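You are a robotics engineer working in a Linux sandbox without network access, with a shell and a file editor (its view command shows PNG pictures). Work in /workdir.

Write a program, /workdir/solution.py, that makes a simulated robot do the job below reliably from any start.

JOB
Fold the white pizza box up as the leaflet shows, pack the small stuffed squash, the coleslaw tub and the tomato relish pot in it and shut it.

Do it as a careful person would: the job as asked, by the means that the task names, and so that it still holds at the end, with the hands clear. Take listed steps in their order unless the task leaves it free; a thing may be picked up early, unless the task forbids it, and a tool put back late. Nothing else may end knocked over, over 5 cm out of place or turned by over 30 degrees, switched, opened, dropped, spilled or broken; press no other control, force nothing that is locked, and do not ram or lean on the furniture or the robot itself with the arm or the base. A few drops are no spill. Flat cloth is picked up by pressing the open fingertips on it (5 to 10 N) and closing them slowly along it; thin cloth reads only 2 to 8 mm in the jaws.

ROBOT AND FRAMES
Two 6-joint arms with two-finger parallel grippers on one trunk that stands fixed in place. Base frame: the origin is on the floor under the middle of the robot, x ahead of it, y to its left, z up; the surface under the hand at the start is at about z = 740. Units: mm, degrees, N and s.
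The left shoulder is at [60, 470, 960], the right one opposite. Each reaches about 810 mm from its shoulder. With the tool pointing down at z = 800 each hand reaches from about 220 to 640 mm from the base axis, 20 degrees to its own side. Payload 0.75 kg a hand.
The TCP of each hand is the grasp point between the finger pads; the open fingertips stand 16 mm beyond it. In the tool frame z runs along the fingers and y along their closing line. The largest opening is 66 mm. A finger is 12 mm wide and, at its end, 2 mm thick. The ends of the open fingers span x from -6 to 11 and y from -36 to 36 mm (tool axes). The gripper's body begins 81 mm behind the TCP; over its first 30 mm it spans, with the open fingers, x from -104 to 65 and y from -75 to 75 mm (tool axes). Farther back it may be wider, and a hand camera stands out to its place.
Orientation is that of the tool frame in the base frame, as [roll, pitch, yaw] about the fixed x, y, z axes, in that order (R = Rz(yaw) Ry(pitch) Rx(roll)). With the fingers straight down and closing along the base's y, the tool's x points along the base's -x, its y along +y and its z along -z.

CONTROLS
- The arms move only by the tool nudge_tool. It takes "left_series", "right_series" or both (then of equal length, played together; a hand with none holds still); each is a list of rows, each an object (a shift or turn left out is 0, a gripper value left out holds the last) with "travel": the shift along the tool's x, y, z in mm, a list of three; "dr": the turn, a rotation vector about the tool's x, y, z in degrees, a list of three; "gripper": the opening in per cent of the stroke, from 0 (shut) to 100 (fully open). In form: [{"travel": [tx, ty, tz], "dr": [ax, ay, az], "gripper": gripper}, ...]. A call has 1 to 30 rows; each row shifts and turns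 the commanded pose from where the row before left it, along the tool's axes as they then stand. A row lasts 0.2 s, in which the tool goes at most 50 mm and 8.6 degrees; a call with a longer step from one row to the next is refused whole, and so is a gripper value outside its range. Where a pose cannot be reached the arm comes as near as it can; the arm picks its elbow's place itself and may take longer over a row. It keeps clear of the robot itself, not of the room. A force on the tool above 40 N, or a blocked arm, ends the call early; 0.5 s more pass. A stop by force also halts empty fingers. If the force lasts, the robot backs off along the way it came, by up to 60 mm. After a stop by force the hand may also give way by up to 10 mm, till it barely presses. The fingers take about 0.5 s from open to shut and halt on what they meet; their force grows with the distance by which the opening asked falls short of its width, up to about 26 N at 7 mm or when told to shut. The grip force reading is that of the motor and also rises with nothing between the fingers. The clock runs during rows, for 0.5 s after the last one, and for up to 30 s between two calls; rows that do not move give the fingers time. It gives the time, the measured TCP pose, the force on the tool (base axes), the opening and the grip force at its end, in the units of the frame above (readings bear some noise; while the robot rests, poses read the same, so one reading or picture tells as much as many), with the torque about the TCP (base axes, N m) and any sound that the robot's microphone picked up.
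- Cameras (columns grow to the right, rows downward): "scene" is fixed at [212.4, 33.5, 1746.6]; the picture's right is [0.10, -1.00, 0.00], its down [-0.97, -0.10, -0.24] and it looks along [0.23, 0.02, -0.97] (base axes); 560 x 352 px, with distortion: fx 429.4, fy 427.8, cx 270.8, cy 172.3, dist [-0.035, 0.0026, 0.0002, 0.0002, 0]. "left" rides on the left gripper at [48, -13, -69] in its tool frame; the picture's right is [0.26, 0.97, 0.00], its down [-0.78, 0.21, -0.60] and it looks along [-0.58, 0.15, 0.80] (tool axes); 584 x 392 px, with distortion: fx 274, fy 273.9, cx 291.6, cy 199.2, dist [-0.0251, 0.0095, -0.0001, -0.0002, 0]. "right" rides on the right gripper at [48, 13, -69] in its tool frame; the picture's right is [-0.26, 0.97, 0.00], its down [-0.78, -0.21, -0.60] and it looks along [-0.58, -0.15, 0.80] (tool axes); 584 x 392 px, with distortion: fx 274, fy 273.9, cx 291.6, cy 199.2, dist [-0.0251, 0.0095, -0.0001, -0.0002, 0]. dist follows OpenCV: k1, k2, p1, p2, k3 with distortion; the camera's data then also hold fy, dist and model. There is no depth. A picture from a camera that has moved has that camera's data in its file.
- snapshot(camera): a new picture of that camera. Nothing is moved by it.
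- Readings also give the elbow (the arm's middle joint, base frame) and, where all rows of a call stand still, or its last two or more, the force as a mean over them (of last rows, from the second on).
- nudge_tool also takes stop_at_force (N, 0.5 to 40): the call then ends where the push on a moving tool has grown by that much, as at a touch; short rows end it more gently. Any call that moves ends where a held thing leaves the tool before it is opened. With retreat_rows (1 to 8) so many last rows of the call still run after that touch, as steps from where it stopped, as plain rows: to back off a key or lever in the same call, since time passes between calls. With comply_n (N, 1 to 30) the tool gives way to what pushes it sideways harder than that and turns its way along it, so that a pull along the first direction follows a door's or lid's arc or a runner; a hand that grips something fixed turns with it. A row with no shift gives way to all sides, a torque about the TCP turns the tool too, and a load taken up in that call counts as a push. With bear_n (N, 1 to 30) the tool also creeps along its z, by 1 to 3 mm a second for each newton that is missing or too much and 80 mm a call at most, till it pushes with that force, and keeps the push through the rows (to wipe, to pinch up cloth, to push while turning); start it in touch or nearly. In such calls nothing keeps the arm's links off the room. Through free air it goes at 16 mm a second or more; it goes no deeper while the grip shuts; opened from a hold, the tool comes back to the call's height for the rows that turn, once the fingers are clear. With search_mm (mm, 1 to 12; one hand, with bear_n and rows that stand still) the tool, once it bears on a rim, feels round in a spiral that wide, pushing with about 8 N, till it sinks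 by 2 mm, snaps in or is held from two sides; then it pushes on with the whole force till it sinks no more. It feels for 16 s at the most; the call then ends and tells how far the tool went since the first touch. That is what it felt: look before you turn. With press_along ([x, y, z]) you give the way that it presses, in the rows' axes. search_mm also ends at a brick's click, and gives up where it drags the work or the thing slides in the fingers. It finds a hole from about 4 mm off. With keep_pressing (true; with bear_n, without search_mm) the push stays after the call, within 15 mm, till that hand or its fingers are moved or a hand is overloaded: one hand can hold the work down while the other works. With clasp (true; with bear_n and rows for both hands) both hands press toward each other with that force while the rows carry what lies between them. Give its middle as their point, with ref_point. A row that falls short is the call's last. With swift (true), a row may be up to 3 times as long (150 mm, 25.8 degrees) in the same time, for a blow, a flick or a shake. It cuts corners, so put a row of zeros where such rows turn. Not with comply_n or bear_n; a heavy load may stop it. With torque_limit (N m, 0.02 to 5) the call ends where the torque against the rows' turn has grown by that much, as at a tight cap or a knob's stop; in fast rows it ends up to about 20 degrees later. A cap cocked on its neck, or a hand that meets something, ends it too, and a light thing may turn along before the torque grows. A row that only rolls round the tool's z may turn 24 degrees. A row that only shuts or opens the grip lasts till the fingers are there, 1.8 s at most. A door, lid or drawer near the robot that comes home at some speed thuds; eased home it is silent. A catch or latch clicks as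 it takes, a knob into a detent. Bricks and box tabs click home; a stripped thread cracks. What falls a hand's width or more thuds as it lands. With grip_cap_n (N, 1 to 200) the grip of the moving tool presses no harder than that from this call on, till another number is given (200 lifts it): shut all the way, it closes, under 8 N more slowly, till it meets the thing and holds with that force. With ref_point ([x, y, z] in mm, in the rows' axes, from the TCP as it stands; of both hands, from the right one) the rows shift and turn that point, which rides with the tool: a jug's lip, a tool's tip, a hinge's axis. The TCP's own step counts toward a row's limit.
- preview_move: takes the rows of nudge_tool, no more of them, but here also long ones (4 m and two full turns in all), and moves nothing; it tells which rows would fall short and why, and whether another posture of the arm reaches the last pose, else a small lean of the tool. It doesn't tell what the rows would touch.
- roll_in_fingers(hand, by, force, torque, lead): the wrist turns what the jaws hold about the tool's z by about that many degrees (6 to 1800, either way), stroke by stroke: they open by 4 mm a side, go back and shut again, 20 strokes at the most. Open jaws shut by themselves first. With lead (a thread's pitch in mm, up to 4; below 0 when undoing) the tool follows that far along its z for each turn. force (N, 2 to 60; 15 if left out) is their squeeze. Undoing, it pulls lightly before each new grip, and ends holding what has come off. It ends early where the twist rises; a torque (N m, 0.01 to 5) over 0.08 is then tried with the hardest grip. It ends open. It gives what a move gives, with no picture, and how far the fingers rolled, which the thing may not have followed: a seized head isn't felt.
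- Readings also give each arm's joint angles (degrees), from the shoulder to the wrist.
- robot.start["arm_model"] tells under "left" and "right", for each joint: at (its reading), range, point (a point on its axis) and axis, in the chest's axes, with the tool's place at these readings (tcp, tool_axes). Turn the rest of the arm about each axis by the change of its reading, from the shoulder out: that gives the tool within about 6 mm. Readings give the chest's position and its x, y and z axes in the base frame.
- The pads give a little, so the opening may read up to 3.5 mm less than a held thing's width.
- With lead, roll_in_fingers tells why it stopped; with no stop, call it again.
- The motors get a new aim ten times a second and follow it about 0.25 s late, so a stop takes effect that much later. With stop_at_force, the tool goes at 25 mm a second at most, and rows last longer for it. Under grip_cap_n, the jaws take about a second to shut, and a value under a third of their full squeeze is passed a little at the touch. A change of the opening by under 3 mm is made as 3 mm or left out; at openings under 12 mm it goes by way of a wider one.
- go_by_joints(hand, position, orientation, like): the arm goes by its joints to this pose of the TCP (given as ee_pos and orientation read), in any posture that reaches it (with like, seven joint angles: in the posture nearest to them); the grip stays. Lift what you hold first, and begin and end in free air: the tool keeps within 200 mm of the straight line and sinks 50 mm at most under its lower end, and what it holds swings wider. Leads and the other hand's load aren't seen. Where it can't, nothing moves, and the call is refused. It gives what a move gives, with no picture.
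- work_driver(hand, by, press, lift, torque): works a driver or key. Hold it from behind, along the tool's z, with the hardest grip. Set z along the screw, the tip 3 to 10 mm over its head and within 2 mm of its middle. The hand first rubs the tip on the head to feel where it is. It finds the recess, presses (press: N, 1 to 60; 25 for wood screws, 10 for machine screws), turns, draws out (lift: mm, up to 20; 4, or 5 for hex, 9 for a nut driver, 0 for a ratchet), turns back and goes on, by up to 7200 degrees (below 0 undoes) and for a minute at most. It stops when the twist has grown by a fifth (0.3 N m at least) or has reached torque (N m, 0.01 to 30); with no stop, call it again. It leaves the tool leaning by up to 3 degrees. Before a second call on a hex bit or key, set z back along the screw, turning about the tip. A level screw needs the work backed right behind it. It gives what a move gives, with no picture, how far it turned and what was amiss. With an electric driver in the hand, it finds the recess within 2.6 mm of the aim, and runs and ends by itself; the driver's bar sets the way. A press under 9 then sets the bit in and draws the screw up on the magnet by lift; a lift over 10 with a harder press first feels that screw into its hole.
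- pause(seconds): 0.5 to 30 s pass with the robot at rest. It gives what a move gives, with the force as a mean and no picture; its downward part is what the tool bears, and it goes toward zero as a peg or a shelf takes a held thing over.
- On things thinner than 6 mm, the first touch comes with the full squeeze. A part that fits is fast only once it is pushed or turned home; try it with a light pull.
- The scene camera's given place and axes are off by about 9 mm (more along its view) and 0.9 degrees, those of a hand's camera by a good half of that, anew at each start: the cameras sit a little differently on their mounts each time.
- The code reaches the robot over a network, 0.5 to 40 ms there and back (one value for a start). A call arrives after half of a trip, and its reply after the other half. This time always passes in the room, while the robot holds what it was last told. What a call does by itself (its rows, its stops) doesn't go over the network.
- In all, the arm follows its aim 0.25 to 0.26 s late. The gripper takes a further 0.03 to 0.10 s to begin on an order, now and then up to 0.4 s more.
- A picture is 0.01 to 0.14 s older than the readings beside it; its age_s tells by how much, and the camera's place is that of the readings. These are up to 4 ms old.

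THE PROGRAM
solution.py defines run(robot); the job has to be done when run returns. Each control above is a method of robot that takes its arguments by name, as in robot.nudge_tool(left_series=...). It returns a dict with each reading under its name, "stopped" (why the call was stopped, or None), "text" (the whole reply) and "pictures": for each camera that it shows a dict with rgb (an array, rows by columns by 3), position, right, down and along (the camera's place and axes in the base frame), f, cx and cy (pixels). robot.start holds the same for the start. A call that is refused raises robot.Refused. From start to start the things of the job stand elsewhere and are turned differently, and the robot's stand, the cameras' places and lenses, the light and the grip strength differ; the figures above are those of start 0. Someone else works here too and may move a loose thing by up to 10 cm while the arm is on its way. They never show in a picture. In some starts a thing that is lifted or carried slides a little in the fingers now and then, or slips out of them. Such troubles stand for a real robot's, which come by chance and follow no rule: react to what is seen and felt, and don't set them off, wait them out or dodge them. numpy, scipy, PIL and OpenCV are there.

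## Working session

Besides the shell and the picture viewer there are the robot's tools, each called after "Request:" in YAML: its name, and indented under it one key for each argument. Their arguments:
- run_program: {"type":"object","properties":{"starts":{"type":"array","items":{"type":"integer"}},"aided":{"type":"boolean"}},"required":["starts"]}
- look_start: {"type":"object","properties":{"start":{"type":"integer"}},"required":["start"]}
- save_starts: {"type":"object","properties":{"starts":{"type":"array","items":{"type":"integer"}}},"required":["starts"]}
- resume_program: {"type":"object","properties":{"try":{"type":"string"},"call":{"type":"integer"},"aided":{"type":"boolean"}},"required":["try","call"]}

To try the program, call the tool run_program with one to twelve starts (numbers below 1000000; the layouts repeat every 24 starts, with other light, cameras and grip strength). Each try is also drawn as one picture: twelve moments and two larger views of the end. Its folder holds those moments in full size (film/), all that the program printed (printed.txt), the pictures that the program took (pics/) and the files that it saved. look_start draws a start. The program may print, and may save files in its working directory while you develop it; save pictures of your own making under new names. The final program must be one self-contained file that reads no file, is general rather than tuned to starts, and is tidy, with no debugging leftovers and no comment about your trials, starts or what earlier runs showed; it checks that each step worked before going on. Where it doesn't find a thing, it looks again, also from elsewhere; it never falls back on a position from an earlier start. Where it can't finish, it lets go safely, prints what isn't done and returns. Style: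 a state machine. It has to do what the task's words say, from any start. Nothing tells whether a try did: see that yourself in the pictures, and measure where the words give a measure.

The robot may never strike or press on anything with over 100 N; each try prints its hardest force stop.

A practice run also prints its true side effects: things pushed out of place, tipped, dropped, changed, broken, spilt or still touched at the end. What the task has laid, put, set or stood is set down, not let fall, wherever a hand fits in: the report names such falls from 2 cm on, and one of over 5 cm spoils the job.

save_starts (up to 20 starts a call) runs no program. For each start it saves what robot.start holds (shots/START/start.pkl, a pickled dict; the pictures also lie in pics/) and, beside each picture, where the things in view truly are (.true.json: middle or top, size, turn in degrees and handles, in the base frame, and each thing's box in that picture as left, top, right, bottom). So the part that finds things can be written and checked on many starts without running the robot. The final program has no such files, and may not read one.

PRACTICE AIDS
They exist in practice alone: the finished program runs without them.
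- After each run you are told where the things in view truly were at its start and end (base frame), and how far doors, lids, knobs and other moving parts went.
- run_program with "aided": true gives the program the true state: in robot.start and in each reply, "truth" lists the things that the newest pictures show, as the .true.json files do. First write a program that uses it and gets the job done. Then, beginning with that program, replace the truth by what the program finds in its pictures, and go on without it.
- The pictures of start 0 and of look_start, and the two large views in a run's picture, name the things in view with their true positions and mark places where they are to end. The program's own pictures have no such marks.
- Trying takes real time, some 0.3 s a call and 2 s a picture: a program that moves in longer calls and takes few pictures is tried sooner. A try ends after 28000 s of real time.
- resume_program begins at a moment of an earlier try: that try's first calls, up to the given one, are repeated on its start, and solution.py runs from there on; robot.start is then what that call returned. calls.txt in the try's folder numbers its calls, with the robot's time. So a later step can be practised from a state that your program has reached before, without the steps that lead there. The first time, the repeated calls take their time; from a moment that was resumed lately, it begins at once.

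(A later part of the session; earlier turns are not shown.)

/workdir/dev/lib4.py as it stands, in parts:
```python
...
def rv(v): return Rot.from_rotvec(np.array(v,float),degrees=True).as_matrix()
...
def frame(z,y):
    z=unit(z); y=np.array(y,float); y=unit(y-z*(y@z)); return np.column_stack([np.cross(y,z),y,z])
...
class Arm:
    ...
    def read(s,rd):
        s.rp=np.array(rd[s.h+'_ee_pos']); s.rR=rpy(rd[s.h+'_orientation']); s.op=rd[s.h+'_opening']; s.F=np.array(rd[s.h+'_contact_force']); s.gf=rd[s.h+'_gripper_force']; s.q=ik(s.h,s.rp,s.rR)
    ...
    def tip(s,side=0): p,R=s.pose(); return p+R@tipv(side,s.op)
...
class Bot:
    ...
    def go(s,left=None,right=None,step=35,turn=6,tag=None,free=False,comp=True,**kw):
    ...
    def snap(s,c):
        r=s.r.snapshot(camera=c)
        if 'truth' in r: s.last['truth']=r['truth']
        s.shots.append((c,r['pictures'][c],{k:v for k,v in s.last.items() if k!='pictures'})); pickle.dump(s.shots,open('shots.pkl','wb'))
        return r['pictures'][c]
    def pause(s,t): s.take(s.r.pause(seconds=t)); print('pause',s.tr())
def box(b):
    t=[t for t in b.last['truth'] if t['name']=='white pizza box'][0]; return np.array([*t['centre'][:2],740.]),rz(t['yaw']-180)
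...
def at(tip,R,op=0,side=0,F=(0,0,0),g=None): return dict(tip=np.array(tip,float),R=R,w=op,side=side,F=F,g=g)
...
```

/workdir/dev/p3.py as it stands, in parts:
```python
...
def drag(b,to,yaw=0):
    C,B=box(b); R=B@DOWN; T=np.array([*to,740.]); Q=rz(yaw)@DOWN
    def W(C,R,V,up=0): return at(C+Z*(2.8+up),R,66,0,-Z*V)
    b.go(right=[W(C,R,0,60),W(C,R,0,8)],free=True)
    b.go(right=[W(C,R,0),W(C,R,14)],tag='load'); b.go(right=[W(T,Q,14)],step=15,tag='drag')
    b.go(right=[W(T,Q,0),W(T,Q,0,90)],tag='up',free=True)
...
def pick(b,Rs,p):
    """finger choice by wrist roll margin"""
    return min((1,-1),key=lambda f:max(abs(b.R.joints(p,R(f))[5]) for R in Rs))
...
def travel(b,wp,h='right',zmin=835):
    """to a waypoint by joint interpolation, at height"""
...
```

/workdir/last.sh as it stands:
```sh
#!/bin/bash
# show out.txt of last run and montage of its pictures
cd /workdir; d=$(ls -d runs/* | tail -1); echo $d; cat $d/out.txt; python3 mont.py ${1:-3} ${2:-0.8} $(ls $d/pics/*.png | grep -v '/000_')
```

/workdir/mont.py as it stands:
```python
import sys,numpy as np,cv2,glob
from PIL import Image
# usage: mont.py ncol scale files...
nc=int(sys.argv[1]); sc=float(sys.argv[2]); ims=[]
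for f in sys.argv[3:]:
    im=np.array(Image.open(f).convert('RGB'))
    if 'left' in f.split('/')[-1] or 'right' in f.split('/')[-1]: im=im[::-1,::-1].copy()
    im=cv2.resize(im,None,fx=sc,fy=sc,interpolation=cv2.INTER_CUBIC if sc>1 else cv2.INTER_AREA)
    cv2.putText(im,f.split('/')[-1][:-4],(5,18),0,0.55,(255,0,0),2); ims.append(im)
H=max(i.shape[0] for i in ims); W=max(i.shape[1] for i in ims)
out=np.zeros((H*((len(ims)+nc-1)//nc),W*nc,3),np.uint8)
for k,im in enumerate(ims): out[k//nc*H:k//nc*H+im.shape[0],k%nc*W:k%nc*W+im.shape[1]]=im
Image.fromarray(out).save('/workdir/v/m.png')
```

```bash
cd /workdir && cat > dev/p4.py <<'E'
def sind(a): return np.sin(np.radians(a))
def cosd(a): return np.cos(np.radians(a))
class Fold:
    def __init__(s,b,cr,out,d,side=None,soft=10,V=24,H=3,top=45,cap=10):
        s.b=b; s.cr=cr; s.out=out; s.ax=np.cross(out,Z); s.d=d; s.soft=soft; s.V=V; s.H=H; s.top=top; s.cap=cap; s.a=0
        s.side=side or pick(b,[lambda f,t=t:rv(s.ax*t)@frame(-Z,out*f) for t in(0,top)],cr); s.R=frame(-Z,out*s.side)
    def W(s,tau,w,V=None,up=0,H=0,g=None,a=None):
        V=s.V if V is None else V; A=s.cr-s.out*(s.a if a is None else a)+Z*(1.4+up)
        return at(A,rv(s.ax*tau)@s.R,w,-s.side,-Z*V-s.out*H,g)
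    def span(s,phi,tau):
        """opening with the flap's edge on the outer finger"""
        h=s.d*sind(phi-tau)-s.a*sind(tau); return s.a*cosd(tau)+s.d*cosd(phi-tau)-.1*h+1.4*abs(sind(phi-tau))
    def stuck(s,rest,tau): return tau+np.degrees(np.arcsin(min(1,(s.a*sind(tau)+s.d*sind(rest))/s.d)))
    def far(s,rest): return 66-s.d*cosd(rest)+.1*s.d*sind(rest)-(4 if rest<5 else 1)
    def land(s,a,tau,o=0):
        s.a=a; b=s.b
        travel(b,s.W(tau,66,0,80,a=a-o)); b.go(right=[s.W(tau,66,0,10,a=a-o),s.W(tau,66,0,6)],free=True,turn=8)
        b.go(right=[s.W(tau,66,0),s.W(tau,66)],tag='load')
    def shift(s,a,tau=0):
        s.b.go(right=[s.W(tau,66,0),s.W(tau,66,0,6),s.W(tau,66,0,6,a=a)],free=True); s.a=a
        s.b.go(right=[s.W(tau,66,0),s.W(tau,66)],tag='load')
    def follow(s,slip=0):
        s.cr=s.cr+s.out*((s.b.R.tip(-s.side)-s.cr)@s.out+s.a-slip)
    def stroke(s,rest,goal):
        b=s.b; top=s.top; t0=0 if rest>5 else -2.3; ts=np.linspace(t0,top,7)
        path=[(t,s.span(min(s.stuck(rest,t),t+max(45,rest+(goal-top-rest)*t/top)),t)) for t in ts]
        b.go(right=[s.W(*path[0],H=s.H,g=path[0][1]-7)]*3,grip_cap_n=s.cap,tag='grip')
        b.go(right=[s.W(t,w,H=s.H,g=w-7) for t,w in path[1:]],turn=8,tag='stroke')
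        if s.stuck(rest,top)>top+34:
            w=s.span(goal,top); b.go(right=[s.W(top,x,20,H=s.H) for x in np.linspace(b.R.op,w,5)[1:]]+[s.W(top,w,20,H=s.H)],tag='close',grip_cap_n=14)
        ph=np.arange(top,top+100.); phi=ph[np.argmin(abs(s.span(ph,top)-b.R.op))] if s.stuck(rest,top)>top+34 else s.stuck(rest,top)
        w=b.R.op
        b.go(right=[s.W(top,w,18,H=2,g=w+4)]+[s.W(t,min(66,max(x+6,w+8*(i+1))),18,H=2) for i,(t,x) in enumerate(path[-2::-1])]+[s.W(0,66,18)],turn=8,tag='back %.0f'%phi)
        return phi
    def arc(s,phi,r):
        x,z=s.a+r*cosd(phi)+2.4*sind(phi),r*sind(phi)-2.4*cosd(phi)-1.4
        return min(s.top,np.degrees(np.arctan2(z,x))),np.hypot(x,z)
    def sweep(s,goal,r=28,hold=2):
        b=s.b; pts=[(15,62),(28,54)]+[s.arc(p,r) for p in np.linspace(110,goal,6)]
        b.go(right=[s.W(t,w,22,H=s.H) for t,w in pts],tag='sweep',grip_cap_n=200); b.pause(hold)
        b.go(right=[s.W(t,min(66,w+3),18) for t,w in pts[-2::-1]]+[s.W(3,66,14)],turn=8,tag='back')
    def leave(s):
        s.b.go(right=[s.W(3,66,0),s.W(3,66,0,5,a=s.a-6),s.W(3,66,0,80,a=s.a-6)],turn=8,tag='left',free=True)
    def ratchet(s,goal,rest=0):
        s.land(s.far(rest),-2.3 if rest<5 else 0,0 if rest<5 else 8)
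        for i in range(6):
            phi=s.stroke(rest,goal); rest=.56*(phi-s.soft); s.follow(3)
            if phi>goal-12: break
            s.shift(s.far(rest))
        return rest
E
cat > dev/e21.py <<'E'
def main(b):
    b.snap('right'); b.go(right=[(b.R.goal[0]+[10,0,20],None)],free=True)
    C,B=box(b); L=Fold(b,C+B@[-10,135.6,1.4],B@[0,1,0],53,1,soft=20)
    L.ratchet(135); L.shift(44); L.sweep(175); L.leave()
    b.snap('right')
E
cat dev/lib4.py dev/p3.py dev/p4.py dev/e21.py > solution.py; python3 dev/dry.py 408 -234 -8 | tail -5; cat /tmp/out.txt | cut -c1-100 | head -40
```

```text
t 75.80000000000038 qmin [20.3 17.4 60.5 -2.7 28.8 -47.9] qmax [48.5 55.7 121.0 86.7 87.7 55.0] maxstep [3.8 5.8 9.6 21.2 10.5 22.3]



load r e [-13.6 -13.8 -28.4] tips [410.4 -56.5 710.3] [401.4 -121.5 716.5] F [-0.4 0.3 0.0] op 65.9 
grip r e [-6.1 -20.8 -24.8] tips [418.1 -65.6 713.8] [408.3 -130.5 720.1] F [-0.4 0.3 0.0] op 65.9 0
stroke r e [-10.7 -18.2 -22.8] tips [411.8 -81.1 762.8] [403.2 -129.1 718.5] F [-0.4 0.3 0.0] op 65.
back 52 r e [-6.4 -7.2 -9.4] tips [418.0 -49.5 732.7] [409.0 -114.7 734.2] F [-0.4 0.3 0.0] op 65.9 

load r e [-17.5 -17.9 -38.4] tips [403.8 -79.1 702.4] [394.8 -144.2 707.1] F [-0.4 0.3 0.0] op 65.9 
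grip r e [-14.4 -25.1 -40.0] tips [407.1 -86.8 700.5] [397.5 -151.8 705.9] F [-0.4 0.3 0.0] op 65.9 
stroke r e [-18.5 -19.3 -36.5] tips [401.5 -101.6 747.4] [391.6 -150.2 704.0] F [-0.4 0.3 0.0] op 65
back 77 r e [-12.5 -8.8 -27.7] tips [409.1 -69.7 713.8] [400.0 -134.9 717.0] F [-0.4 0.3 0.0] op 65.

load r e [-17.7 -17.3 -36.3] tips [400.8 -98.8 704.6] [391.7 -163.9 709.1] F [-0.4 0.3 0.0] op 65.9 
grip r e [-15.1 -24.5 -37.8] tips [403.5 -106.4 702.7] [393.9 -171.4 708.0] F [-0.4 0.3 0.0] op 65.9
stroke r e [-19.4 -18.1 -35.1] tips [397.3 -124.9 744.8] [387.3 -173.3 701.2] F [-0.4 0.3 0.0] op 65
close r e [-16.7 -15.8 -30.0] tips [398.4 -133.3 739.6] [388.7 -181.3 695.4] F [-0.4 0.3 0.0] op 65.
back 66 r e [-12.4 -8.3 -26.2] tips [406.4 -89.5 715.3] [397.2 -154.7 718.4] F [-0.4 0.3 0.0] op 65.

load r e [-18.3 -17.5 -31.7] tips [398.7 -109.3 709.3] [389.7 -174.4 713.4] F [-0.4 0.3 0.0] op 65.9
grip r e [-14.2 -26.5 -33.2] tips [403.1 -118.6 707.5] [393.3 -183.6 712.3] F [-0.4 0.3 0.0] op 65.9
stroke r e [-19.4 -21.3 -31.7] tips [396.2 -136.1 750.4] [386.3 -184.7 706.9] F [-0.4 0.3 0.0] op 65
close r e [-16.9 -18.8 -26.3] tips [396.6 -147.5 742.3] [387.1 -195.6 698.3] F [-0.4 0.3 0.0] op 65.
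back 58 r e [-11.2 -10.4 -21.9] tips [406.2 -101.9 719.8] [397.1 -167.1 722.4] F [-0.4 0.3 0.0] op 6

load r e [-19.4 -17.9 -33.0] tips [395.7 -122.9 708.1] [386.7 -188.1 712.3] F [-0.4 0.3 0.0] op 65.9
grip r e [-15.6 -26.8 -34.4] tips [399.8 -132.2 706.3] [389.9 -197.2 711.2] F [-0.4 0.3 0.0] op 65.9
stroke r e [-20.5 -20.9 -32.7] tips [393.4 -147.8 750.5] [383.3 -196.3 707.1] F [-0.4 0.3 0.0] op 65
close r e [-18.2 -18.3 -27.2] tips [393.6 -160.8 740.8] [383.8 -208.9 696.8] F [-0.4 0.3 0.0] op 65.
back 51 r e [-12.1 -10.9 -23.5] tips [403.4 -115.6 718.1] [394.2 -180.8 720.9] F [-0.4 0.3 0.0] op 6

load r e [-19.7 -17.6 -32.5] tips [393.4 -136.9 708.5] [384.4 -202.0 712.6] F [-0.4 0.3 0.0] op 65.9
grip r e [-16.5 -26.0 -33.9] tips [396.9 -145.8 706.8] [387.1 -210.8 711.6] F [-0.4 0.3 0.0] op 65.9
stroke r e [-20.9 -19.6 -32.1] tips [391.2 -160.2 752.0] [381.0 -208.6 708.4] F [-0.4 0.3 0.0] op 65
back 76 r e [-12.5 -10.4 -23.5] tips [400.9 -129.4 718.2] [391.8 -194.6 720.9] F [-0.4 0.3 0.0] op 6

load r e [-18.0 -15.1 -30.8] tips [392.1 -156.2 710.4] [383.0 -221.3 714.3] F [-0.4 0.3 0.0] op 65.9

load r e [-18.2 -14.2 -29.0] tips [388.9 -176.5 712.3] [379.8 -241.7 716.0] F [-0.4 0.3 0.0] op 65.9
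sweep r e [-14.7 -13.3 -24.7] tips [389.4 -200.5 725.2] [379.4 -264.8 714.8] F [-0.4 0.3 0.0] op 65.
```

Request:
resume_program:
  try: "runs/034_start12"
  call: 95
  aided: true

```text
start 12: the program ran to its end; ended at 238 s after 26 calls; force stops 0; side effects: none; picture: runs/036_start12/film.png
truly, at the start (base frame, mm): white pizza box middle [422.0, -164.0, 741.0], turned -180.0 degrees; small stuffed squash middle [593.0, 152.0, 768.0], turned -86.0 degrees; white pizza box inside top [422.0, -165.0, 743.0], turned -180.0 degrees; coleslaw tub middle [473.0, 145.0, 769.0], turned -86.0 degrees; tomato relish pot middle [396.0, 140.0, 765.0], turned -86.0 degrees; cherry cheese board middle [518.0, 147.0, 745.0], turned -86.0 degrees; white pizza box right side middle [296.0, -164.0, 741.0], turned to -0.0 degrees (shut 90.0, open 0.0); white pizza box back wall middle [422.0, -275.0, 741.0], turned to -0.0 degrees (shut 90.0, open 0.0); white pizza box front wall middle [422.0, -53.0, 741.0], turned to -0.0 degrees (shut 90.0, open 0.0); white pizza box right back ear middle [296.0, -275.0, 741.0], turned to 0.0 degrees (shut 90.0, open 0.0); white pizza box right front ear middle [296.0, -52.0, 741.0], turned to -0.0 degrees (shut 90.0, open 0.0); white pizza box wall top middle [421.0, -25.0, 741.0], turned to -0.0 degrees (shut 90.0, open 0.0); white pizza box left side middle [548.0, -163.0, 741.0], turned to 0.0 degrees (shut 90.0, open 0.0); white pizza box inner wall middle [421.0, 3.0, 741.0], turned to -0.0 degrees (shut 90.0, open 0.0); white pizza box left back ear middle [548.0, -274.0, 741.0], turned to 0.0 degrees (shut 90.0, open 0.0); white pizza box left front ear middle [548.0, -51.0, 741.0], turned to -0.0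 degrees (shut 90.0, open 0.0)
truly, at the end (base frame, mm): white pizza box middle [398.0, -268.0, 742.0], turned 175.0 degrees; small stuffed squash middle [593.0, 152.0, 768.0], turned -86.0 degrees; white pizza box inside top [398.0, -270.0, 743.0], turned 175.0 degrees; coleslaw tub middle [473.0, 145.0, 769.0], turned -86.0 degrees; tomato relish pot middle [396.0, 140.0, 765.0], turned -86.0 degrees; white pizza box inner wall middle [411.0, -129.0, 772.0], turned to 2.7 degrees (shut 90.0, open 0.0); white pizza box front wall middle [409.0, -157.0, 742.0], turned to 0.0 degrees (shut 90.0, open 0.0); white pizza box left front ear middle [484.0, -184.0, 770.0], turned to 72.2 degrees (shut 90.0, open 0.0); white pizza box right front ear middle [327.0, -168.0, 772.0], turned to 71.6 degrees (shut 90.0, open 0.0); white pizza box left side middle [503.0, -278.0, 766.0], turned to 80.9 degrees (shut 90.0, open 0.0); white pizza box right side middle [291.0, -258.0, 766.0], turned to 76.4 degrees (shut 90.0, open 0.0); white pizza box left back ear middle [469.0, -368.0, 770.0], turned to 69.1 degrees (shut 90.0, open 0.0); cherry cheese board middle [518.0, 147.0, 745.0], turned -86.0 degrees; white pizza box back wall middle [388.0, -379.0, 742.0], turned to -0.1 degrees (shut 90.0, open 0.0); pizza box leaflet middle [759.0, -271.0, 873.0], turned -90.0 degrees; white pizza box lid middle [378.0, -484.0, 741.0], turned to 0.1 degrees (shut 90.0, open 0.0)
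truly, parts that move: white pizza box right side turns from 90 (shut) to 0 (open) degrees: -0 at the start, -0 to 77.1 on the way, 76.4 at the end; white pizza box back wall turns from 90 (shut) to 0 (open) degrees: -0 at the start, -0.1 to -0 on the way, -0.1 at the end; white pizza box front wall turns from 90 (shut) to 0 (open) degrees: -0 at the start, -0.3 to 0.2 on the way, 0 at the end; white pizza box right back ear turns from 90 (shut) to 0 (open) degrees: 0 at the start, 0 to 65.1 on the way, 64.6 at the end; white pizza box right front ear turns from 90 (shut) to 0 (open) degrees: -0 at the start, -0 to 84.8 on the way, 71.6 at the end; white pizza box wall top turns from 90 (shut) to 0 (open) degrees: -0 at the start, -0 to 143 on the way, 80.6 at the end; white pizza box left side turns from 90 (shut) to 0 (open) degrees: 0 at the start, 0 to 81.5 on the way, 80.9 at the end; white pizza box inner wall turns from 90 (shut) to 0 (open) degrees: -0 at the start, -1.1 to 12.9 on the way, 2.7 at the end
```

```bash
cd /workdir && ./last.sh 3 0.9
```

```text
runs/036_start12
load r e [-0.8 -0.2 -0.5] tips [424.0 -42.3 739.8] [415.0 -107.1 742.2] F [5.9 6.9 27.6] op 65.5 0.0 rfe=72 lfe=72 rs=77 ls=81 rbe=65 lbe=70 box 408,-234,741 -8 0
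grip r e [-1.1 0.1 -0.3] tips [423.2 -44.9 740.0] [414.7 -107.9 742.4] F [7.5 12.0 22.1] op 63.6 9.2 box 407,-235,742 -8 0
stroke r e [-8.6 -1.3 -3.5] tips [412.4 -69.2 778.7] [407.1 -106.6 741.6] F [3.4 7.0 14.2] op 53.0 4.7 iw=12 wt=38 box 406,-242,741 -8 0
back 52 r e [-3.2 -1.0 -1.0] tips [421.5 -43.3 741.3] [412.6 -108.2 742.3] F [3.5 5.6 12.7] op 65.5 0.0 iw=0 wt=16 box 405,-243,742 -8 0
load r e [-0.6 -2.8 -0.6] tips [422.8 -56.2 742.3] [413.7 -121.4 742.0] F [7.6 8.9 23.0] op 65.9 0.1 box 405,-244,742 -8 0
grip r e [-0.9 -3.3 -0.6] tips [422.2 -57.2 742.2] [413.4 -122.1 742.2] F [4.9 8.0 20.6] op 65.5 9.0 box 405,-244,742 -7 0
stroke r e [-9.3 -3.2 -2.7] tips [410.2 -84.5 777.5] [404.6 -120.6 741.9] F [3.4 7.5 15.7] op 51.1 7.3 iw=12 wt=54 box 403,-254,742 -7 0
back 77 r e [-4.0 -4.4 -1.2] tips [419.7 -58.6 741.2] [409.5 -122.5 742.1] F [-5.6 -5.6 19.9] op 64.7 2.3 iw=1 wt=26 box 402,-258,742 -6 0
load r e [-2.4 -3.1 -0.7] tips [418.6 -71.6 742.0] [410.0 -134.2 742.2] F [5.4 4.1 21.3] op 63.2 0.1 box 402,-258,742 -6 0
grip r e [-2.6 -4.8 -0.8] tips [418.1 -75.2 741.8] [410.0 -134.4 742.3] F [5.6 7.2 23.9] op 59.7 0.7 box 402,-258,741 -6 0
stroke r e [-7.8 -6.0 -3.8] tips [408.2 -110.1 767.5] [404.5 -136.0 741.8] F [1.2 1.6 16.4] op 36.7 0.1 iw=13 wt=87 box 402,-262,741 -6 0
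close r e [-7.4 -2.7 -2.6] tips [405.9 -126.1 749.4] [404.6 -134.6 740.8] F [1.5 3.3 14.9] op 12.1 0.0 iw=11 wt=116 lfe=74 rfe=74 box 402,-262,741 -6 0
back 137 r e [-1.7 -6.6 -1.1] tips [419.8 -74.6 741.3] [409.8 -138.3 742.2] F [-3.3 -5.4 18.2] op 64.4 1.3 iw=3 wt=61 lfe=72 rfe=72 box 401,-265,742 -6 0
load r e [-0.3 -3.5 -0.4] tips [416.8 -101.0 742.3] [407.8 -165.8 742.4] F [4.5 3.2 23.0] op 65.5 0.0 box 401,-265,742 -6 0
sweep r e [-2.9 -2.7 6.1] tips [407.6 -146.7 752.9] [404.7 -167.4 748.3] F [-6.5 -4.5 28.6] op 21.4 13.5 iw=-1 wt=143 lfe=85 rfe=85 box 398,-268,742 -5 0
pause box 398,-268,742 -5 0
back r e [-0.9 -7.0 -0.8] tips [416.6 -104.4 745.3] [406.6 -169.5 742.2] F [-3.5 -4.4 16.8] op 65.9 1.3 iw=3 wt=81 lfe=72 rfe=72 box 398,-269,742 -5 0
left r e [-2.1 0.9 -0.3] tips [415.9 -90.7 826.0] [406.6 -155.4 822.4] F [-0.1 0.0 -3.4] op 65.5 0.0 box 398,-268,742 -5 0
```

```bash
cd /workdir
tail -1 runs/036_start12/calls.txt; cat > dev/e22.py <<'E'
def main(b):
    b.snap('right'); b.go(right=[(b.R.goal[0]+[10,0,20],None)],free=True)
    C,B=box(b); L=Fold(b,C+B@[-10,86.6,1.4],B@[0,1,0],51,1)
    L.land(9,-2.3,3); L.stroke(0,92); L.follow(3); L.shift(L.far(22)); L.top=45; L.stroke(22,92); L.follow(3); L.shift(L.far(38)); L.top=32
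    L.hold=6; L.stroke(38,95); L.leave()
    b.snap('right')
E
python3 - <<'E'
s=open('/workdir/dev/p4.py').read()
s=s.replace("s.cap=cap; s.a=0","s.cap=cap; s.a=0; s.hold=0")
s=s.replace("s.span(min(s.stuck(rest,t),","s.span(min(goal,s.stuck(rest,t),")
s=s.replace("        w=b.R.op\n","        if s.hold: b.pause(s.hold)\n        w=b.R.op\n")
open('/workdir/dev/p4.py','w').write(s)
E
cat dev/lib4.py dev/p3.py dev/p4.py dev/e22.py > solution.py; python3 dev/dry.py 398 -268 -5 | tail -5
```

```text
121 237.9 s snapshot
t 37.2 qmin [20.3 17.4 75.7 -3.5 30.2 -48.5] qmax [44.1 42.3 120.7 81.5 87.7 48.7] maxstep [3.6 4.3 6.2 18.9 8.0 20.6]
```

Request:
resume_program:
  try: "runs/036_start12"
  call: 121
  aided: true

```text
start 12: the program ran to its end; ended at 277 s after 23 calls; force stops 0; side effects: none; picture: runs/037_start12/film.png
truly, at the start (base frame, mm): white pizza box middle [422.0, -164.0, 741.0], turned -180.0 degrees; small stuffed squash middle [593.0, 152.0, 768.0], turned -86.0 degrees; white pizza box inside top [422.0, -165.0, 743.0], turned -180.0 degrees; coleslaw tub middle [473.0, 145.0, 769.0], turned -86.0 degrees; tomato relish pot middle [396.0, 140.0, 765.0], turned -86.0 degrees; cherry cheese board middle [518.0, 147.0, 745.0], turned -86.0 degrees; white pizza box right side middle [296.0, -164.0, 741.0], turned to -0.0 degrees (shut 90.0, open 0.0); white pizza box back wall middle [422.0, -275.0, 741.0], turned to -0.0 degrees (shut 90.0, open 0.0); white pizza box front wall middle [422.0, -53.0, 741.0], turned to -0.0 degrees (shut 90.0, open 0.0); white pizza box right back ear middle [296.0, -275.0, 741.0], turned to 0.0 degrees (shut 90.0, open 0.0); white pizza box right front ear middle [296.0, -52.0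, 741.0], turned to -0.0 degrees (shut 90.0, open 0.0); white pizza box wall top middle [421.0, -25.0, 741.0], turned to -0.0 degrees (shut 90.0, open 0.0); white pizza box left side middle [548.0, -163.0, 741.0], turned to 0.0 degrees (shut 90.0, open 0.0); white pizza box inner wall middle [421.0, 3.0, 741.0], turned to -0.0 degrees (shut 90.0, open 0.0); white pizza box left back ear middle [548.0, -274.0, 741.0], turned to 0.0 degrees (shut 90.0, open 0.0); white pizza box left front ear middle [548.0, -51.0, 741.0], turned to -0.0 degrees (shut 90.0, open 0.0)
truly, at the end (base frame, mm): white pizza box middle [394.0, -280.0, 741.0], turned 176.0 degrees; small stuffed squash middle [593.0, 152.0, 768.0], turned -86.0 degrees; white pizza box inside top [394.0, -281.0, 743.0], turned 176.0 degrees; coleslaw tub middle [473.0, 145.0, 769.0], turned -86.0 degrees; tomato relish pot middle [396.0, 140.0, 765.0], turned -86.0 degrees; white pizza box inner wall middle [402.0, -178.0, 808.0], turned to 0.7 degrees (shut 90.0, open 0.0); white pizza box wall top middle [403.0, -165.0, 783.0], turned to 65.2 degrees (shut 90.0, open 0.0); white pizza box front wall middle [402.0, -178.0, 761.0], turned to 52.3 degrees (shut 90.0, open 0.0); white pizza box right side middle [285.0, -271.0, 765.0], turned to 71.4 degrees (shut 90.0, open 0.0); white pizza box left side middle [503.0, -288.0, 765.0], turned to 71.4 degrees (shut 90.0, open 0.0); white pizza box right back ear middle [302.0, -368.0, 773.0], turned to 64.4 degrees (shut 90.0, open 0.0); white pizza box left back ear middle [472.0, -379.0, 773.0], turned to 68.9 degrees (shut 90.0, open 0.0); white pizza box back wall middle [386.0, -391.0, 741.0], turned to -0.0 degrees (shut 90.0, open 0.0); cherry cheese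 board middle [518.0, 147.0, 745.0], turned -86.0 degrees; white pizza box lid middle [378.0, -496.0, 741.0], turned to 0.0 degrees (shut 90.0, open 0.0); white pizza box left lid wing middle [493.0, -508.0, 742.0], turned to 0.2 degrees (shut 90.0, open 0.0)
truly, parts that move: white pizza box right side turns from 90 (shut) to 0 (open) degrees: -0 at the start, -0 to 77.1 on the way, 71.4 at the end; white pizza box back wall turns from 90 (shut) to 0 (open) degrees: -0 at the start, -0.1 to -0 on the way, -0 at the end; white pizza box front wall turns from 90 (shut) to 0 (open) degrees: -0 at the start, -0.3 to 101.7 on the way, 52.3 at the end; white pizza box right back ear turns from 90 (shut) to 0 (open) degrees: 0 at the start, 0 to 65.1 on the way, 64.4 at the end; white pizza box right front ear turns from 90 (shut) to 0 (open) degrees: -0 at the start, -0 to 145.3 on the way, 76.4 at the end; white pizza box wall top turns from 90 (shut) to 0 (open) degrees: -0 at the start, -0 to 143 on the way, 65.2 at the end; white pizza box left side turns from 90 (shut) to 0 (open) degrees: 0 at the start, 0 to 81.5 on the way, 71.4 at the end; white pizza box inner wall turns from 90 (shut) to 0 (open) degrees: -0 at the start, -1.1 to 12.9 on the way, 0.7 at the end
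```

```bash
cd /workdir && ./last.sh 3 0.9
```

```text
runs/037_start12
load r e [-0.1 -1.2 -0.4] tips [400.3 -125.9 739.9] [395.0 -190.4 742.3] F [5.8 4.9 27.1] op 64.7 0.0 wt=81 iw=3 rfe=72 lfe=72 rs=76 ls=81 lbe=69 box 398,-268,741 -5 0
grip r e [-0.3 -0.2 0.2] tips [399.6 -129.8 740.8] [394.7 -190.4 742.8] F [8.2 10.1 20.8] op 60.8 8.4 wt=91 box 398,-268,741 -5 0
stroke r e [-8.6 -1.5 -3.0] tips [389.4 -153.1 778.4] [386.0 -189.2 741.8] F [3.8 5.6 17.6] op 51.5 5.0 fw=52 wt=89 rfe=78 lfe=77 ls=77 box 396,-273,741 -5 0
back 52 r e [-4.2 -3.0 -0.4] tips [396.5 -128.4 742.3] [390.5 -191.7 742.5] F [2.8 4.4 11.7] op 63.6 0.1 fw=23 wt=81 rfe=72 lfe=72 box 395,-275,741 -4 0
load r e [-1.7 -2.6 -0.5] tips [397.3 -143.5 742.1] [391.9 -207.3 742.5] F [2.1 2.6 29.7] op 64.0 0.4 fw=21 box 395,-277,741 -4 0
grip r e [-2.1 -4.1 -0.7] tips [396.7 -147.1 741.8] [391.6 -207.4 742.4] F [5.2 6.3 28.1] op 60.5 3.9 fw=27 box 395,-277,741 -4 0
stroke r e [-6.5 -4.7 -4.3] tips [389.6 -176.9 772.1] [386.8 -207.4 741.5] F [0.8 -1.5 19.5] op 43.3 1.5 fw=93 wt=60 rfe=115 lfe=113 box 395,-277,741 -4 0
close r e [-6.0 -2.7 -2.2] tips [390.2 -175.5 773.9] [387.2 -207.6 741.1] F [-0.2 -1.3 16.9] op 46.0 0.0 fw=90 rfe=108 lfe=107 box 395,-277,741 -4 0
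back 94 r e [-0.5 -1.9 -0.4] tips [399.0 -141.8 742.4] [392.6 -207.4 742.4] F [-0.3 -1.0 17.9] op 65.9 0.0 fw=48 wt=73 rfe=74 lfe=76 box 395,-277,741 -4 0
load r e [-1.1 -1.8 -0.8] tips [396.8 -155.1 741.8] [391.1 -220.3 742.2] F [5.0 4.0 22.8] op 65.5 0.1 box 395,-277,741 -4 0
grip r e [-1.4 -5.3 -0.8] tips [396.0 -162.3 741.6] [391.1 -220.6 742.5] F [5.5 5.9 26.6] op 58.5 0.2 fw=52 rs=74 box 395,-277,741 -4 0
stroke r e [-6.5 -3.0 -2.2] tips [388.2 -186.3 762.8] [385.9 -219.3 742.3] F [3.3 3.0 11.4] op 39.0 2.3 fw=102 wt=64 iw=1 rfe=145 lfe=143 rs=72 ls=72 box 395,-278,741 -4 0
close r e [-7.0 -1.5 -1.1] tips [388.2 -182.4 765.6] [385.0 -219.9 741.9] F [2.1 2.9 8.6] op 44.5 0.1 fw=95 wt=62 rfe=123 lfe=123 box 394,-280,741 -4 0
pause rfe=121 lfe=121 box 394,-280,741 -4 0
back 96 r e [-2.8 -1.6 -0.8] tips [395.3 -154.9 741.7] [389.1 -220.1 742.3] F [-0.5 -0.4 16.4] op 65.5 0.1 fw=52 wt=65 rfe=76 lfe=76 box 394,-280,741 -4 0
left r e [-2.8 -0.8 -0.8] tips [395.5 -148.2 825.3] [390.1 -213.4 822.2] F [-0.9 -0.4 -2.8] op 65.5 0.0 box 394,-280,741 -4 0
```

View /workdir/v/m.png

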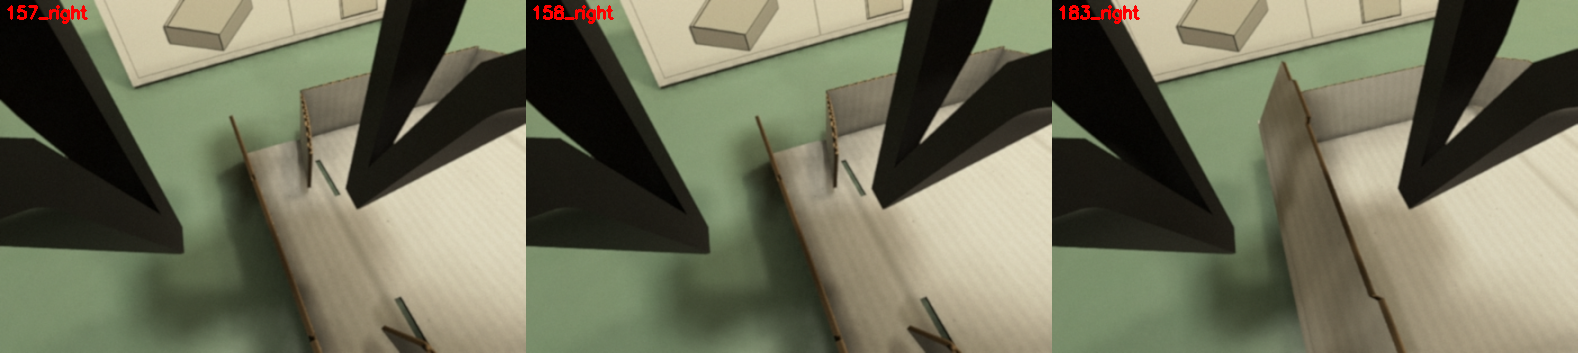

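```bash
cd /workdir
tail -1 runs/037_start12/calls.txt; cat >> dev/p4.py <<'E'
def lock(b,y0=98,z0=80,X=-10):
    C,B=box(b); out=B@[0,1,0]; ax=np.cross(out,Z); R=frame(-Z,out)
    def W(y,z,tau,w,V=0,g=None): return at(C+B@[X,y,z],rv(ax*tau)@R,w,-1,-Z*V,g)
    travel(b,W(y0+6,z0+35,-35,66)); b.go(right=[W(y0+4,z0+5,-35,66)],free=True,tag='pre')
    b.go(right=[W(y0,z0,-35,66,3),W(y0-10,z0-7,-35,66,8)],tag='1',grip_cap_n=200)
    b.go(right=[W(76,65,-35,58,10)],step=6,tag='2')
    b.go(right=[W(64,54,-30,44,10)],step=6,tag='3')
    b.go(right=[W(56,46,-22,39,10)],step=6,tag='3b')
    b.go(right=[W(53,38,-15,35,10)],step=6,tag='4'); b.snap('scene')
    b.go(right=[W(54,29,-7,32,8),W(58,21,0,27,6)],step=6,tag='5')
    b.go(right=[W(64,16,2,21,5),W(70,14,4,14,4)],step=6,tag='6')
    b.go(right=[W(77,13,5,8,4,g=0)]*4,step=6,tag='7'); b.snap('right')
    b.go(right=[W(72,14,3,20)],tag='open'); b.go(right=[W(60,14,0,44),W(60,85,0,44),W(50,100,0,66)],tag='up',free=True)
E
cat > dev/e23.py <<'E'
def main(b):
    b.snap('right'); b.go(right=[(b.R.goal[0]+[10,0,20],None)],free=True)
    lock(b)
    b.snap('right')
E
cat dev/lib4.py dev/p3.py dev/p4.py dev/e23.py > solution.py; python3 dev/dry.py 398 -268 -5 | tail -5
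```

```text
144 277.3 s snapshot
t 15.899999999999984 qmin [38.4 17.4 46.2 -20.9 42.9 38.0] qmax [53.1 58.2 101.2 3.8 107.0 57.7] maxstep [2.3 7.4 6.7 3.8 5.5 3.2]
```

Request:
resume_program:
  try: "runs/037_start12"
  call: 144
  aided: true

```text
start 12: the program ran to its end; ended at 301 s after 17 calls; force stops 2, the hardest at 58 N; side effects: none; picture: runs/038_start12/film.png
truly, at the start (base frame, mm): white pizza box middle [422.0, -164.0, 741.0], turned -180.0 degrees; small stuffed squash middle [593.0, 152.0, 768.0], turned -86.0 degrees; white pizza box inside top [422.0, -165.0, 743.0], turned -180.0 degrees; coleslaw tub middle [473.0, 145.0, 769.0], turned -86.0 degrees; tomato relish pot middle [396.0, 140.0, 765.0], turned -86.0 degrees; cherry cheese board middle [518.0, 147.0, 745.0], turned -86.0 degrees; white pizza box right side middle [296.0, -164.0, 741.0], turned to -0.0 degrees (shut 90.0, open 0.0); white pizza box back wall middle [422.0, -275.0, 741.0], turned to -0.0 degrees (shut 90.0, open 0.0); white pizza box front wall middle [422.0, -53.0, 741.0], turned to -0.0 degrees (shut 90.0, open 0.0); white pizza box right back ear middle [296.0, -275.0, 741.0], turned to 0.0 degrees (shut 90.0, open 0.0); white pizza box right front ear middle [296.0, -52.0, 741.0], turned to -0.0 degrees (shut 90.0, open 0.0); white pizza box wall top middle [421.0, -25.0, 741.0], turned to -0.0 degrees (shut 90.0, open 0.0); white pizza box left side middle [548.0, -163.0, 741.0], turned to 0.0 degrees (shut 90.0, open 0.0); white pizza box inner wall middle [421.0, 3.0, 741.0], turned to -0.0 degrees (shut 90.0, open 0.0); white pizza box left back ear middle [548.0, -274.0, 741.0], turned to 0.0 degrees (shut 90.0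, open 0.0); white pizza box left front ear middle [548.0, -51.0, 741.0], turned to -0.0 degrees (shut 90.0, open 0.0)
truly, at the end (base frame, mm): white pizza box middle [379.0, -364.0, 741.0], turned 176.0 degrees; small stuffed squash middle [593.0, 152.0, 768.0], turned -86.0 degrees; white pizza box inside top [379.0, -366.0, 743.0], turned 176.0 degrees; coleslaw tub middle [473.0, 145.0, 769.0], turned -86.0 degrees; tomato relish pot middle [396.0, 140.0, 765.0], turned -86.0 degrees; white pizza box wall top middle [388.0, -250.0, 783.0], turned to 81.5 degrees (shut 90.0, open 0.0); white pizza box inner wall middle [386.0, -270.0, 802.0], turned to 2.7 degrees (shut 90.0, open 0.0); white pizza box front wall middle [387.0, -263.0, 761.0], turned to 52.0 degrees (shut 90.0, open 0.0); white pizza box right side middle [273.0, -357.0, 766.0], turned to 78.2 degrees (shut 90.0, open 0.0); white pizza box left side middle [484.0, -372.0, 766.0], turned to 82.2 degrees (shut 90.0, open 0.0); cherry cheese board middle [518.0, 147.0, 745.0], turned -86.0 degrees; white pizza box left back ear middle [452.0, -463.0, 769.0], turned to 68.6 degrees (shut 90.0, open 0.0); white pizza box back wall middle [372.0, -475.0, 741.0], turned to 0.0 degrees (shut 90.0, open 0.0); pizza box leaflet middle [759.0, -271.0, 873.0], turned -90.0 degrees; white pizza box lid middle [364.0, -581.0, 741.0], turned to -0.0 degrees (shut 90.0, open 0.0); white pizza box right lid wing middle [248.0, -576.0, 741.0], turned to -0.0 degrees (shut 90.0, open 0.0)
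truly, parts that move: white pizza box right side turns from 90 (shut) to 0 (open) degrees: -0 at the start, -0 to 91.8 on the way, 78.2 at the end; white pizza box back wall turns from 90 (shut) to 0 (open) degrees: -0 at the start, -0.1 to -0 on the way, 0 at the end; white pizza box front wall turns from 90 (shut) to 0 (open) degrees: -0 at the start, -0 to 101.7 on the way, 52 at the end; white pizza box right back ear turns from 90 (shut) to 0 (open) degrees: 0 at the start, 0 to 0 on the way, 0 at the end; white pizza box right front ear turns from 90 (shut) to 0 (open) degrees: -0 at the start, -0 to 145.3 on the way, 134 at the end; white pizza box wall top turns from 90 (shut) to 0 (open) degrees: -0 at the start, -0 to 95.4 on the way, 81.5 at the end; white pizza box left side turns from 90 (shut) to 0 (open) degrees: 0 at the start, 0 to 91.7 on the way, 82.2 at the end; white pizza box inner wall turns from 90 (shut) to 0 (open) degrees: -0 at the start, -0 to 8.7 on the way, 2.7 at the end
```

```bash
cd /workdir && ./last.sh 2 1.2
```

```text
runs/038_start12
pre r e [1.6 1.8 0.8] tips [396.4 -122.3 788.0] [392.8 -175.6 825.8] F [1.2 0.6 1.5] op 65.5 0.0 wt=65 fw=52 rfe=76 rs=71 ls=71 lbe=69 box 394,-280,741 -4 0
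1 r e [-2.3 -3.1 -6.6] tips [391.1 -141.1 768.4] [388.0 -194.5 806.8] F [5.2 4.8 0.4] op 65.9 0.3 wt=86 iw=3 fw=58 rfe=86 box 394,-280,741 -4 0
2 r e [-2.7 -2.4 -3.2] tips [389.8 -158.6 768.3] [386.8 -206.1 802.2] F [2.3 5.1 4.8] op 58.5 1.9 wt=90 fw=66 rfe=104 rs=76 ls=76 box 394,-280,741 -4 0
3 r e [-2.5 -4.8 -1.7] tips [388.5 -181.8 769.9] [385.9 -220.8 792.7] F [2.0 3.1 6.0] op 45.2 2.0 wt=94 fw=81 rfe=129 rs=88 ls=88 box 394,-280,741 -4 0
3b r e [-2.9 -0.8 4.7] tips [387.8 -187.2 775.7] [385.1 -225.2 790.9] F [2.8 4.4 9.5] op 41.0 5.1 fw=84 rfe=134 rs=92 ls=92 box 393,-282,741 -4 0
4 r e [-3.3 2.9 12.1] tips [387.2 -187.2 780.6] [384.7 -225.7 790.3] F [0.5 4.2 18.7] op 39.8 10.2 box 393,-282,741 -4 0
STOP stopped in row 4 (right hand): the force on the tool passed its limit at 49 N (the readings are from after the stop); the commanded pose is now the measured one []
5 r e [0.0 0.0 0.0] tips [385.7 -181.3 788.3] [382.8 -229.4 792.2] F [-1.4 -1.3 3.1] op 48.4 1.5 fw=80 rs=89 ls=89 box 392,-288,741 -4 0 stopped in row 4 (right hand): the force on the tool passed its limit at 49 N (the readings are from after the stop); the commanded pose is now the measured one
STOP stopped in row 4 (right hand): the force on the tool passed its limit at 58 N (the readings are from after the stop); the commanded pose is now the measured one []
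6 r e [0.0 0.0 0.0] tips [385.5 -189.2 789.4] [383.2 -225.8 790.6] F [-1.6 -1.4 4.5] op 36.7 4.0 iw=9 fw=78 rs=91 ls=91 box 392,-288,741 -4 0 stopped in row 4 (right hand): the force on the tool passed its limit at 58 N (the readings are from after the stop); the commanded pose is now the measured one
7 r e [-12.0 -10.8 -13.7] tips [377.3 -209.6 739.8] F [0.4 0.3 4.7] op 0.0 14.7 wt=82 fw=52 iw=3 rs=78 ls=82 box 380,-359,742 -4 0
open r e [-10.5 -8.8 -10.5] tips [379.7 -196.6 744.5] [378.1 -216.4 743.8] F [-3.6 -3.1 0.7] op 19.9 0.1 box 380,-359,742 -4 0
up r e [-8.8 -8.2 -14.0] tips [383.2 -172.1 825.4] [378.0 -237.8 826.8] F [-0.2 -0.6 -2.5] op 65.9 0.0 box 379,-364,741 -4 0
```

View /workdir/v/m.png

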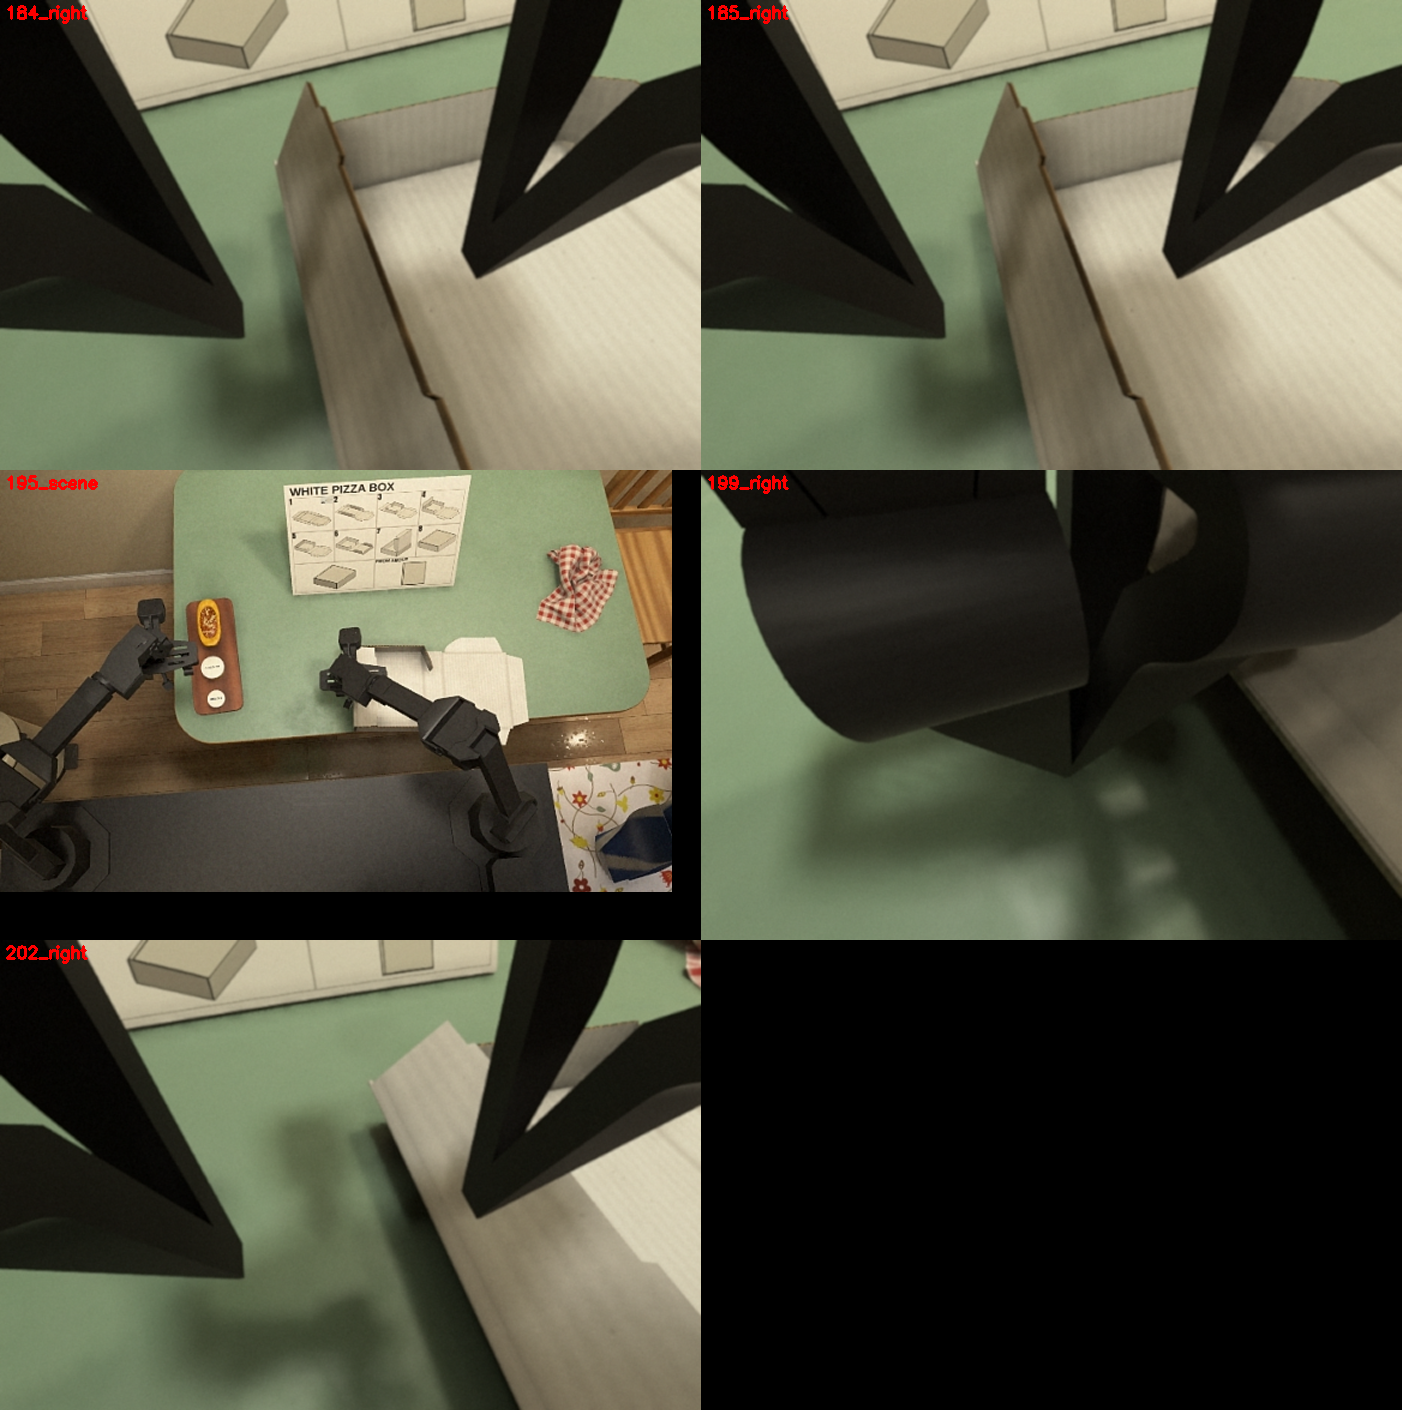

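```bash
cd /workdir
sed -i 's/^f=Fake/S.SOFT*=0\nf=Fake/' dev/dry.py
cat > dev/e24.py <<'E'
def side(b,sx):
    C,B=box(b); L=Fold(b,C+B@[101.5*sx,0,1.4],B@[sx,0,0],48.6,top=42)
    L.ratchet(130); L.shift(44); L.sweep(165,30,8); L.leave()
def main(b):
    b.snap('scene'); b.go(right=[(b.R.goal[0]+[10,0,20],None)],free=True)
    drag(b,(415,-225),0)
    side(b,1); side(b,-1)
    b.snap('right')
E
cat dev/lib4.py dev/p3.py dev/p4.py dev/e24.py > solution.py; python3 dev/dry.py 415 -215 0 | tail -5
```

```text
t 179.49999999999903 qmin [28.6 12.5 58.6 -97.7 22.4 -67.0] qmax [49.9 54.4 122.0 20.4 91.1 41.7] maxstep [3.4 6.3 10.2 28.0 11.3 29.0]
```

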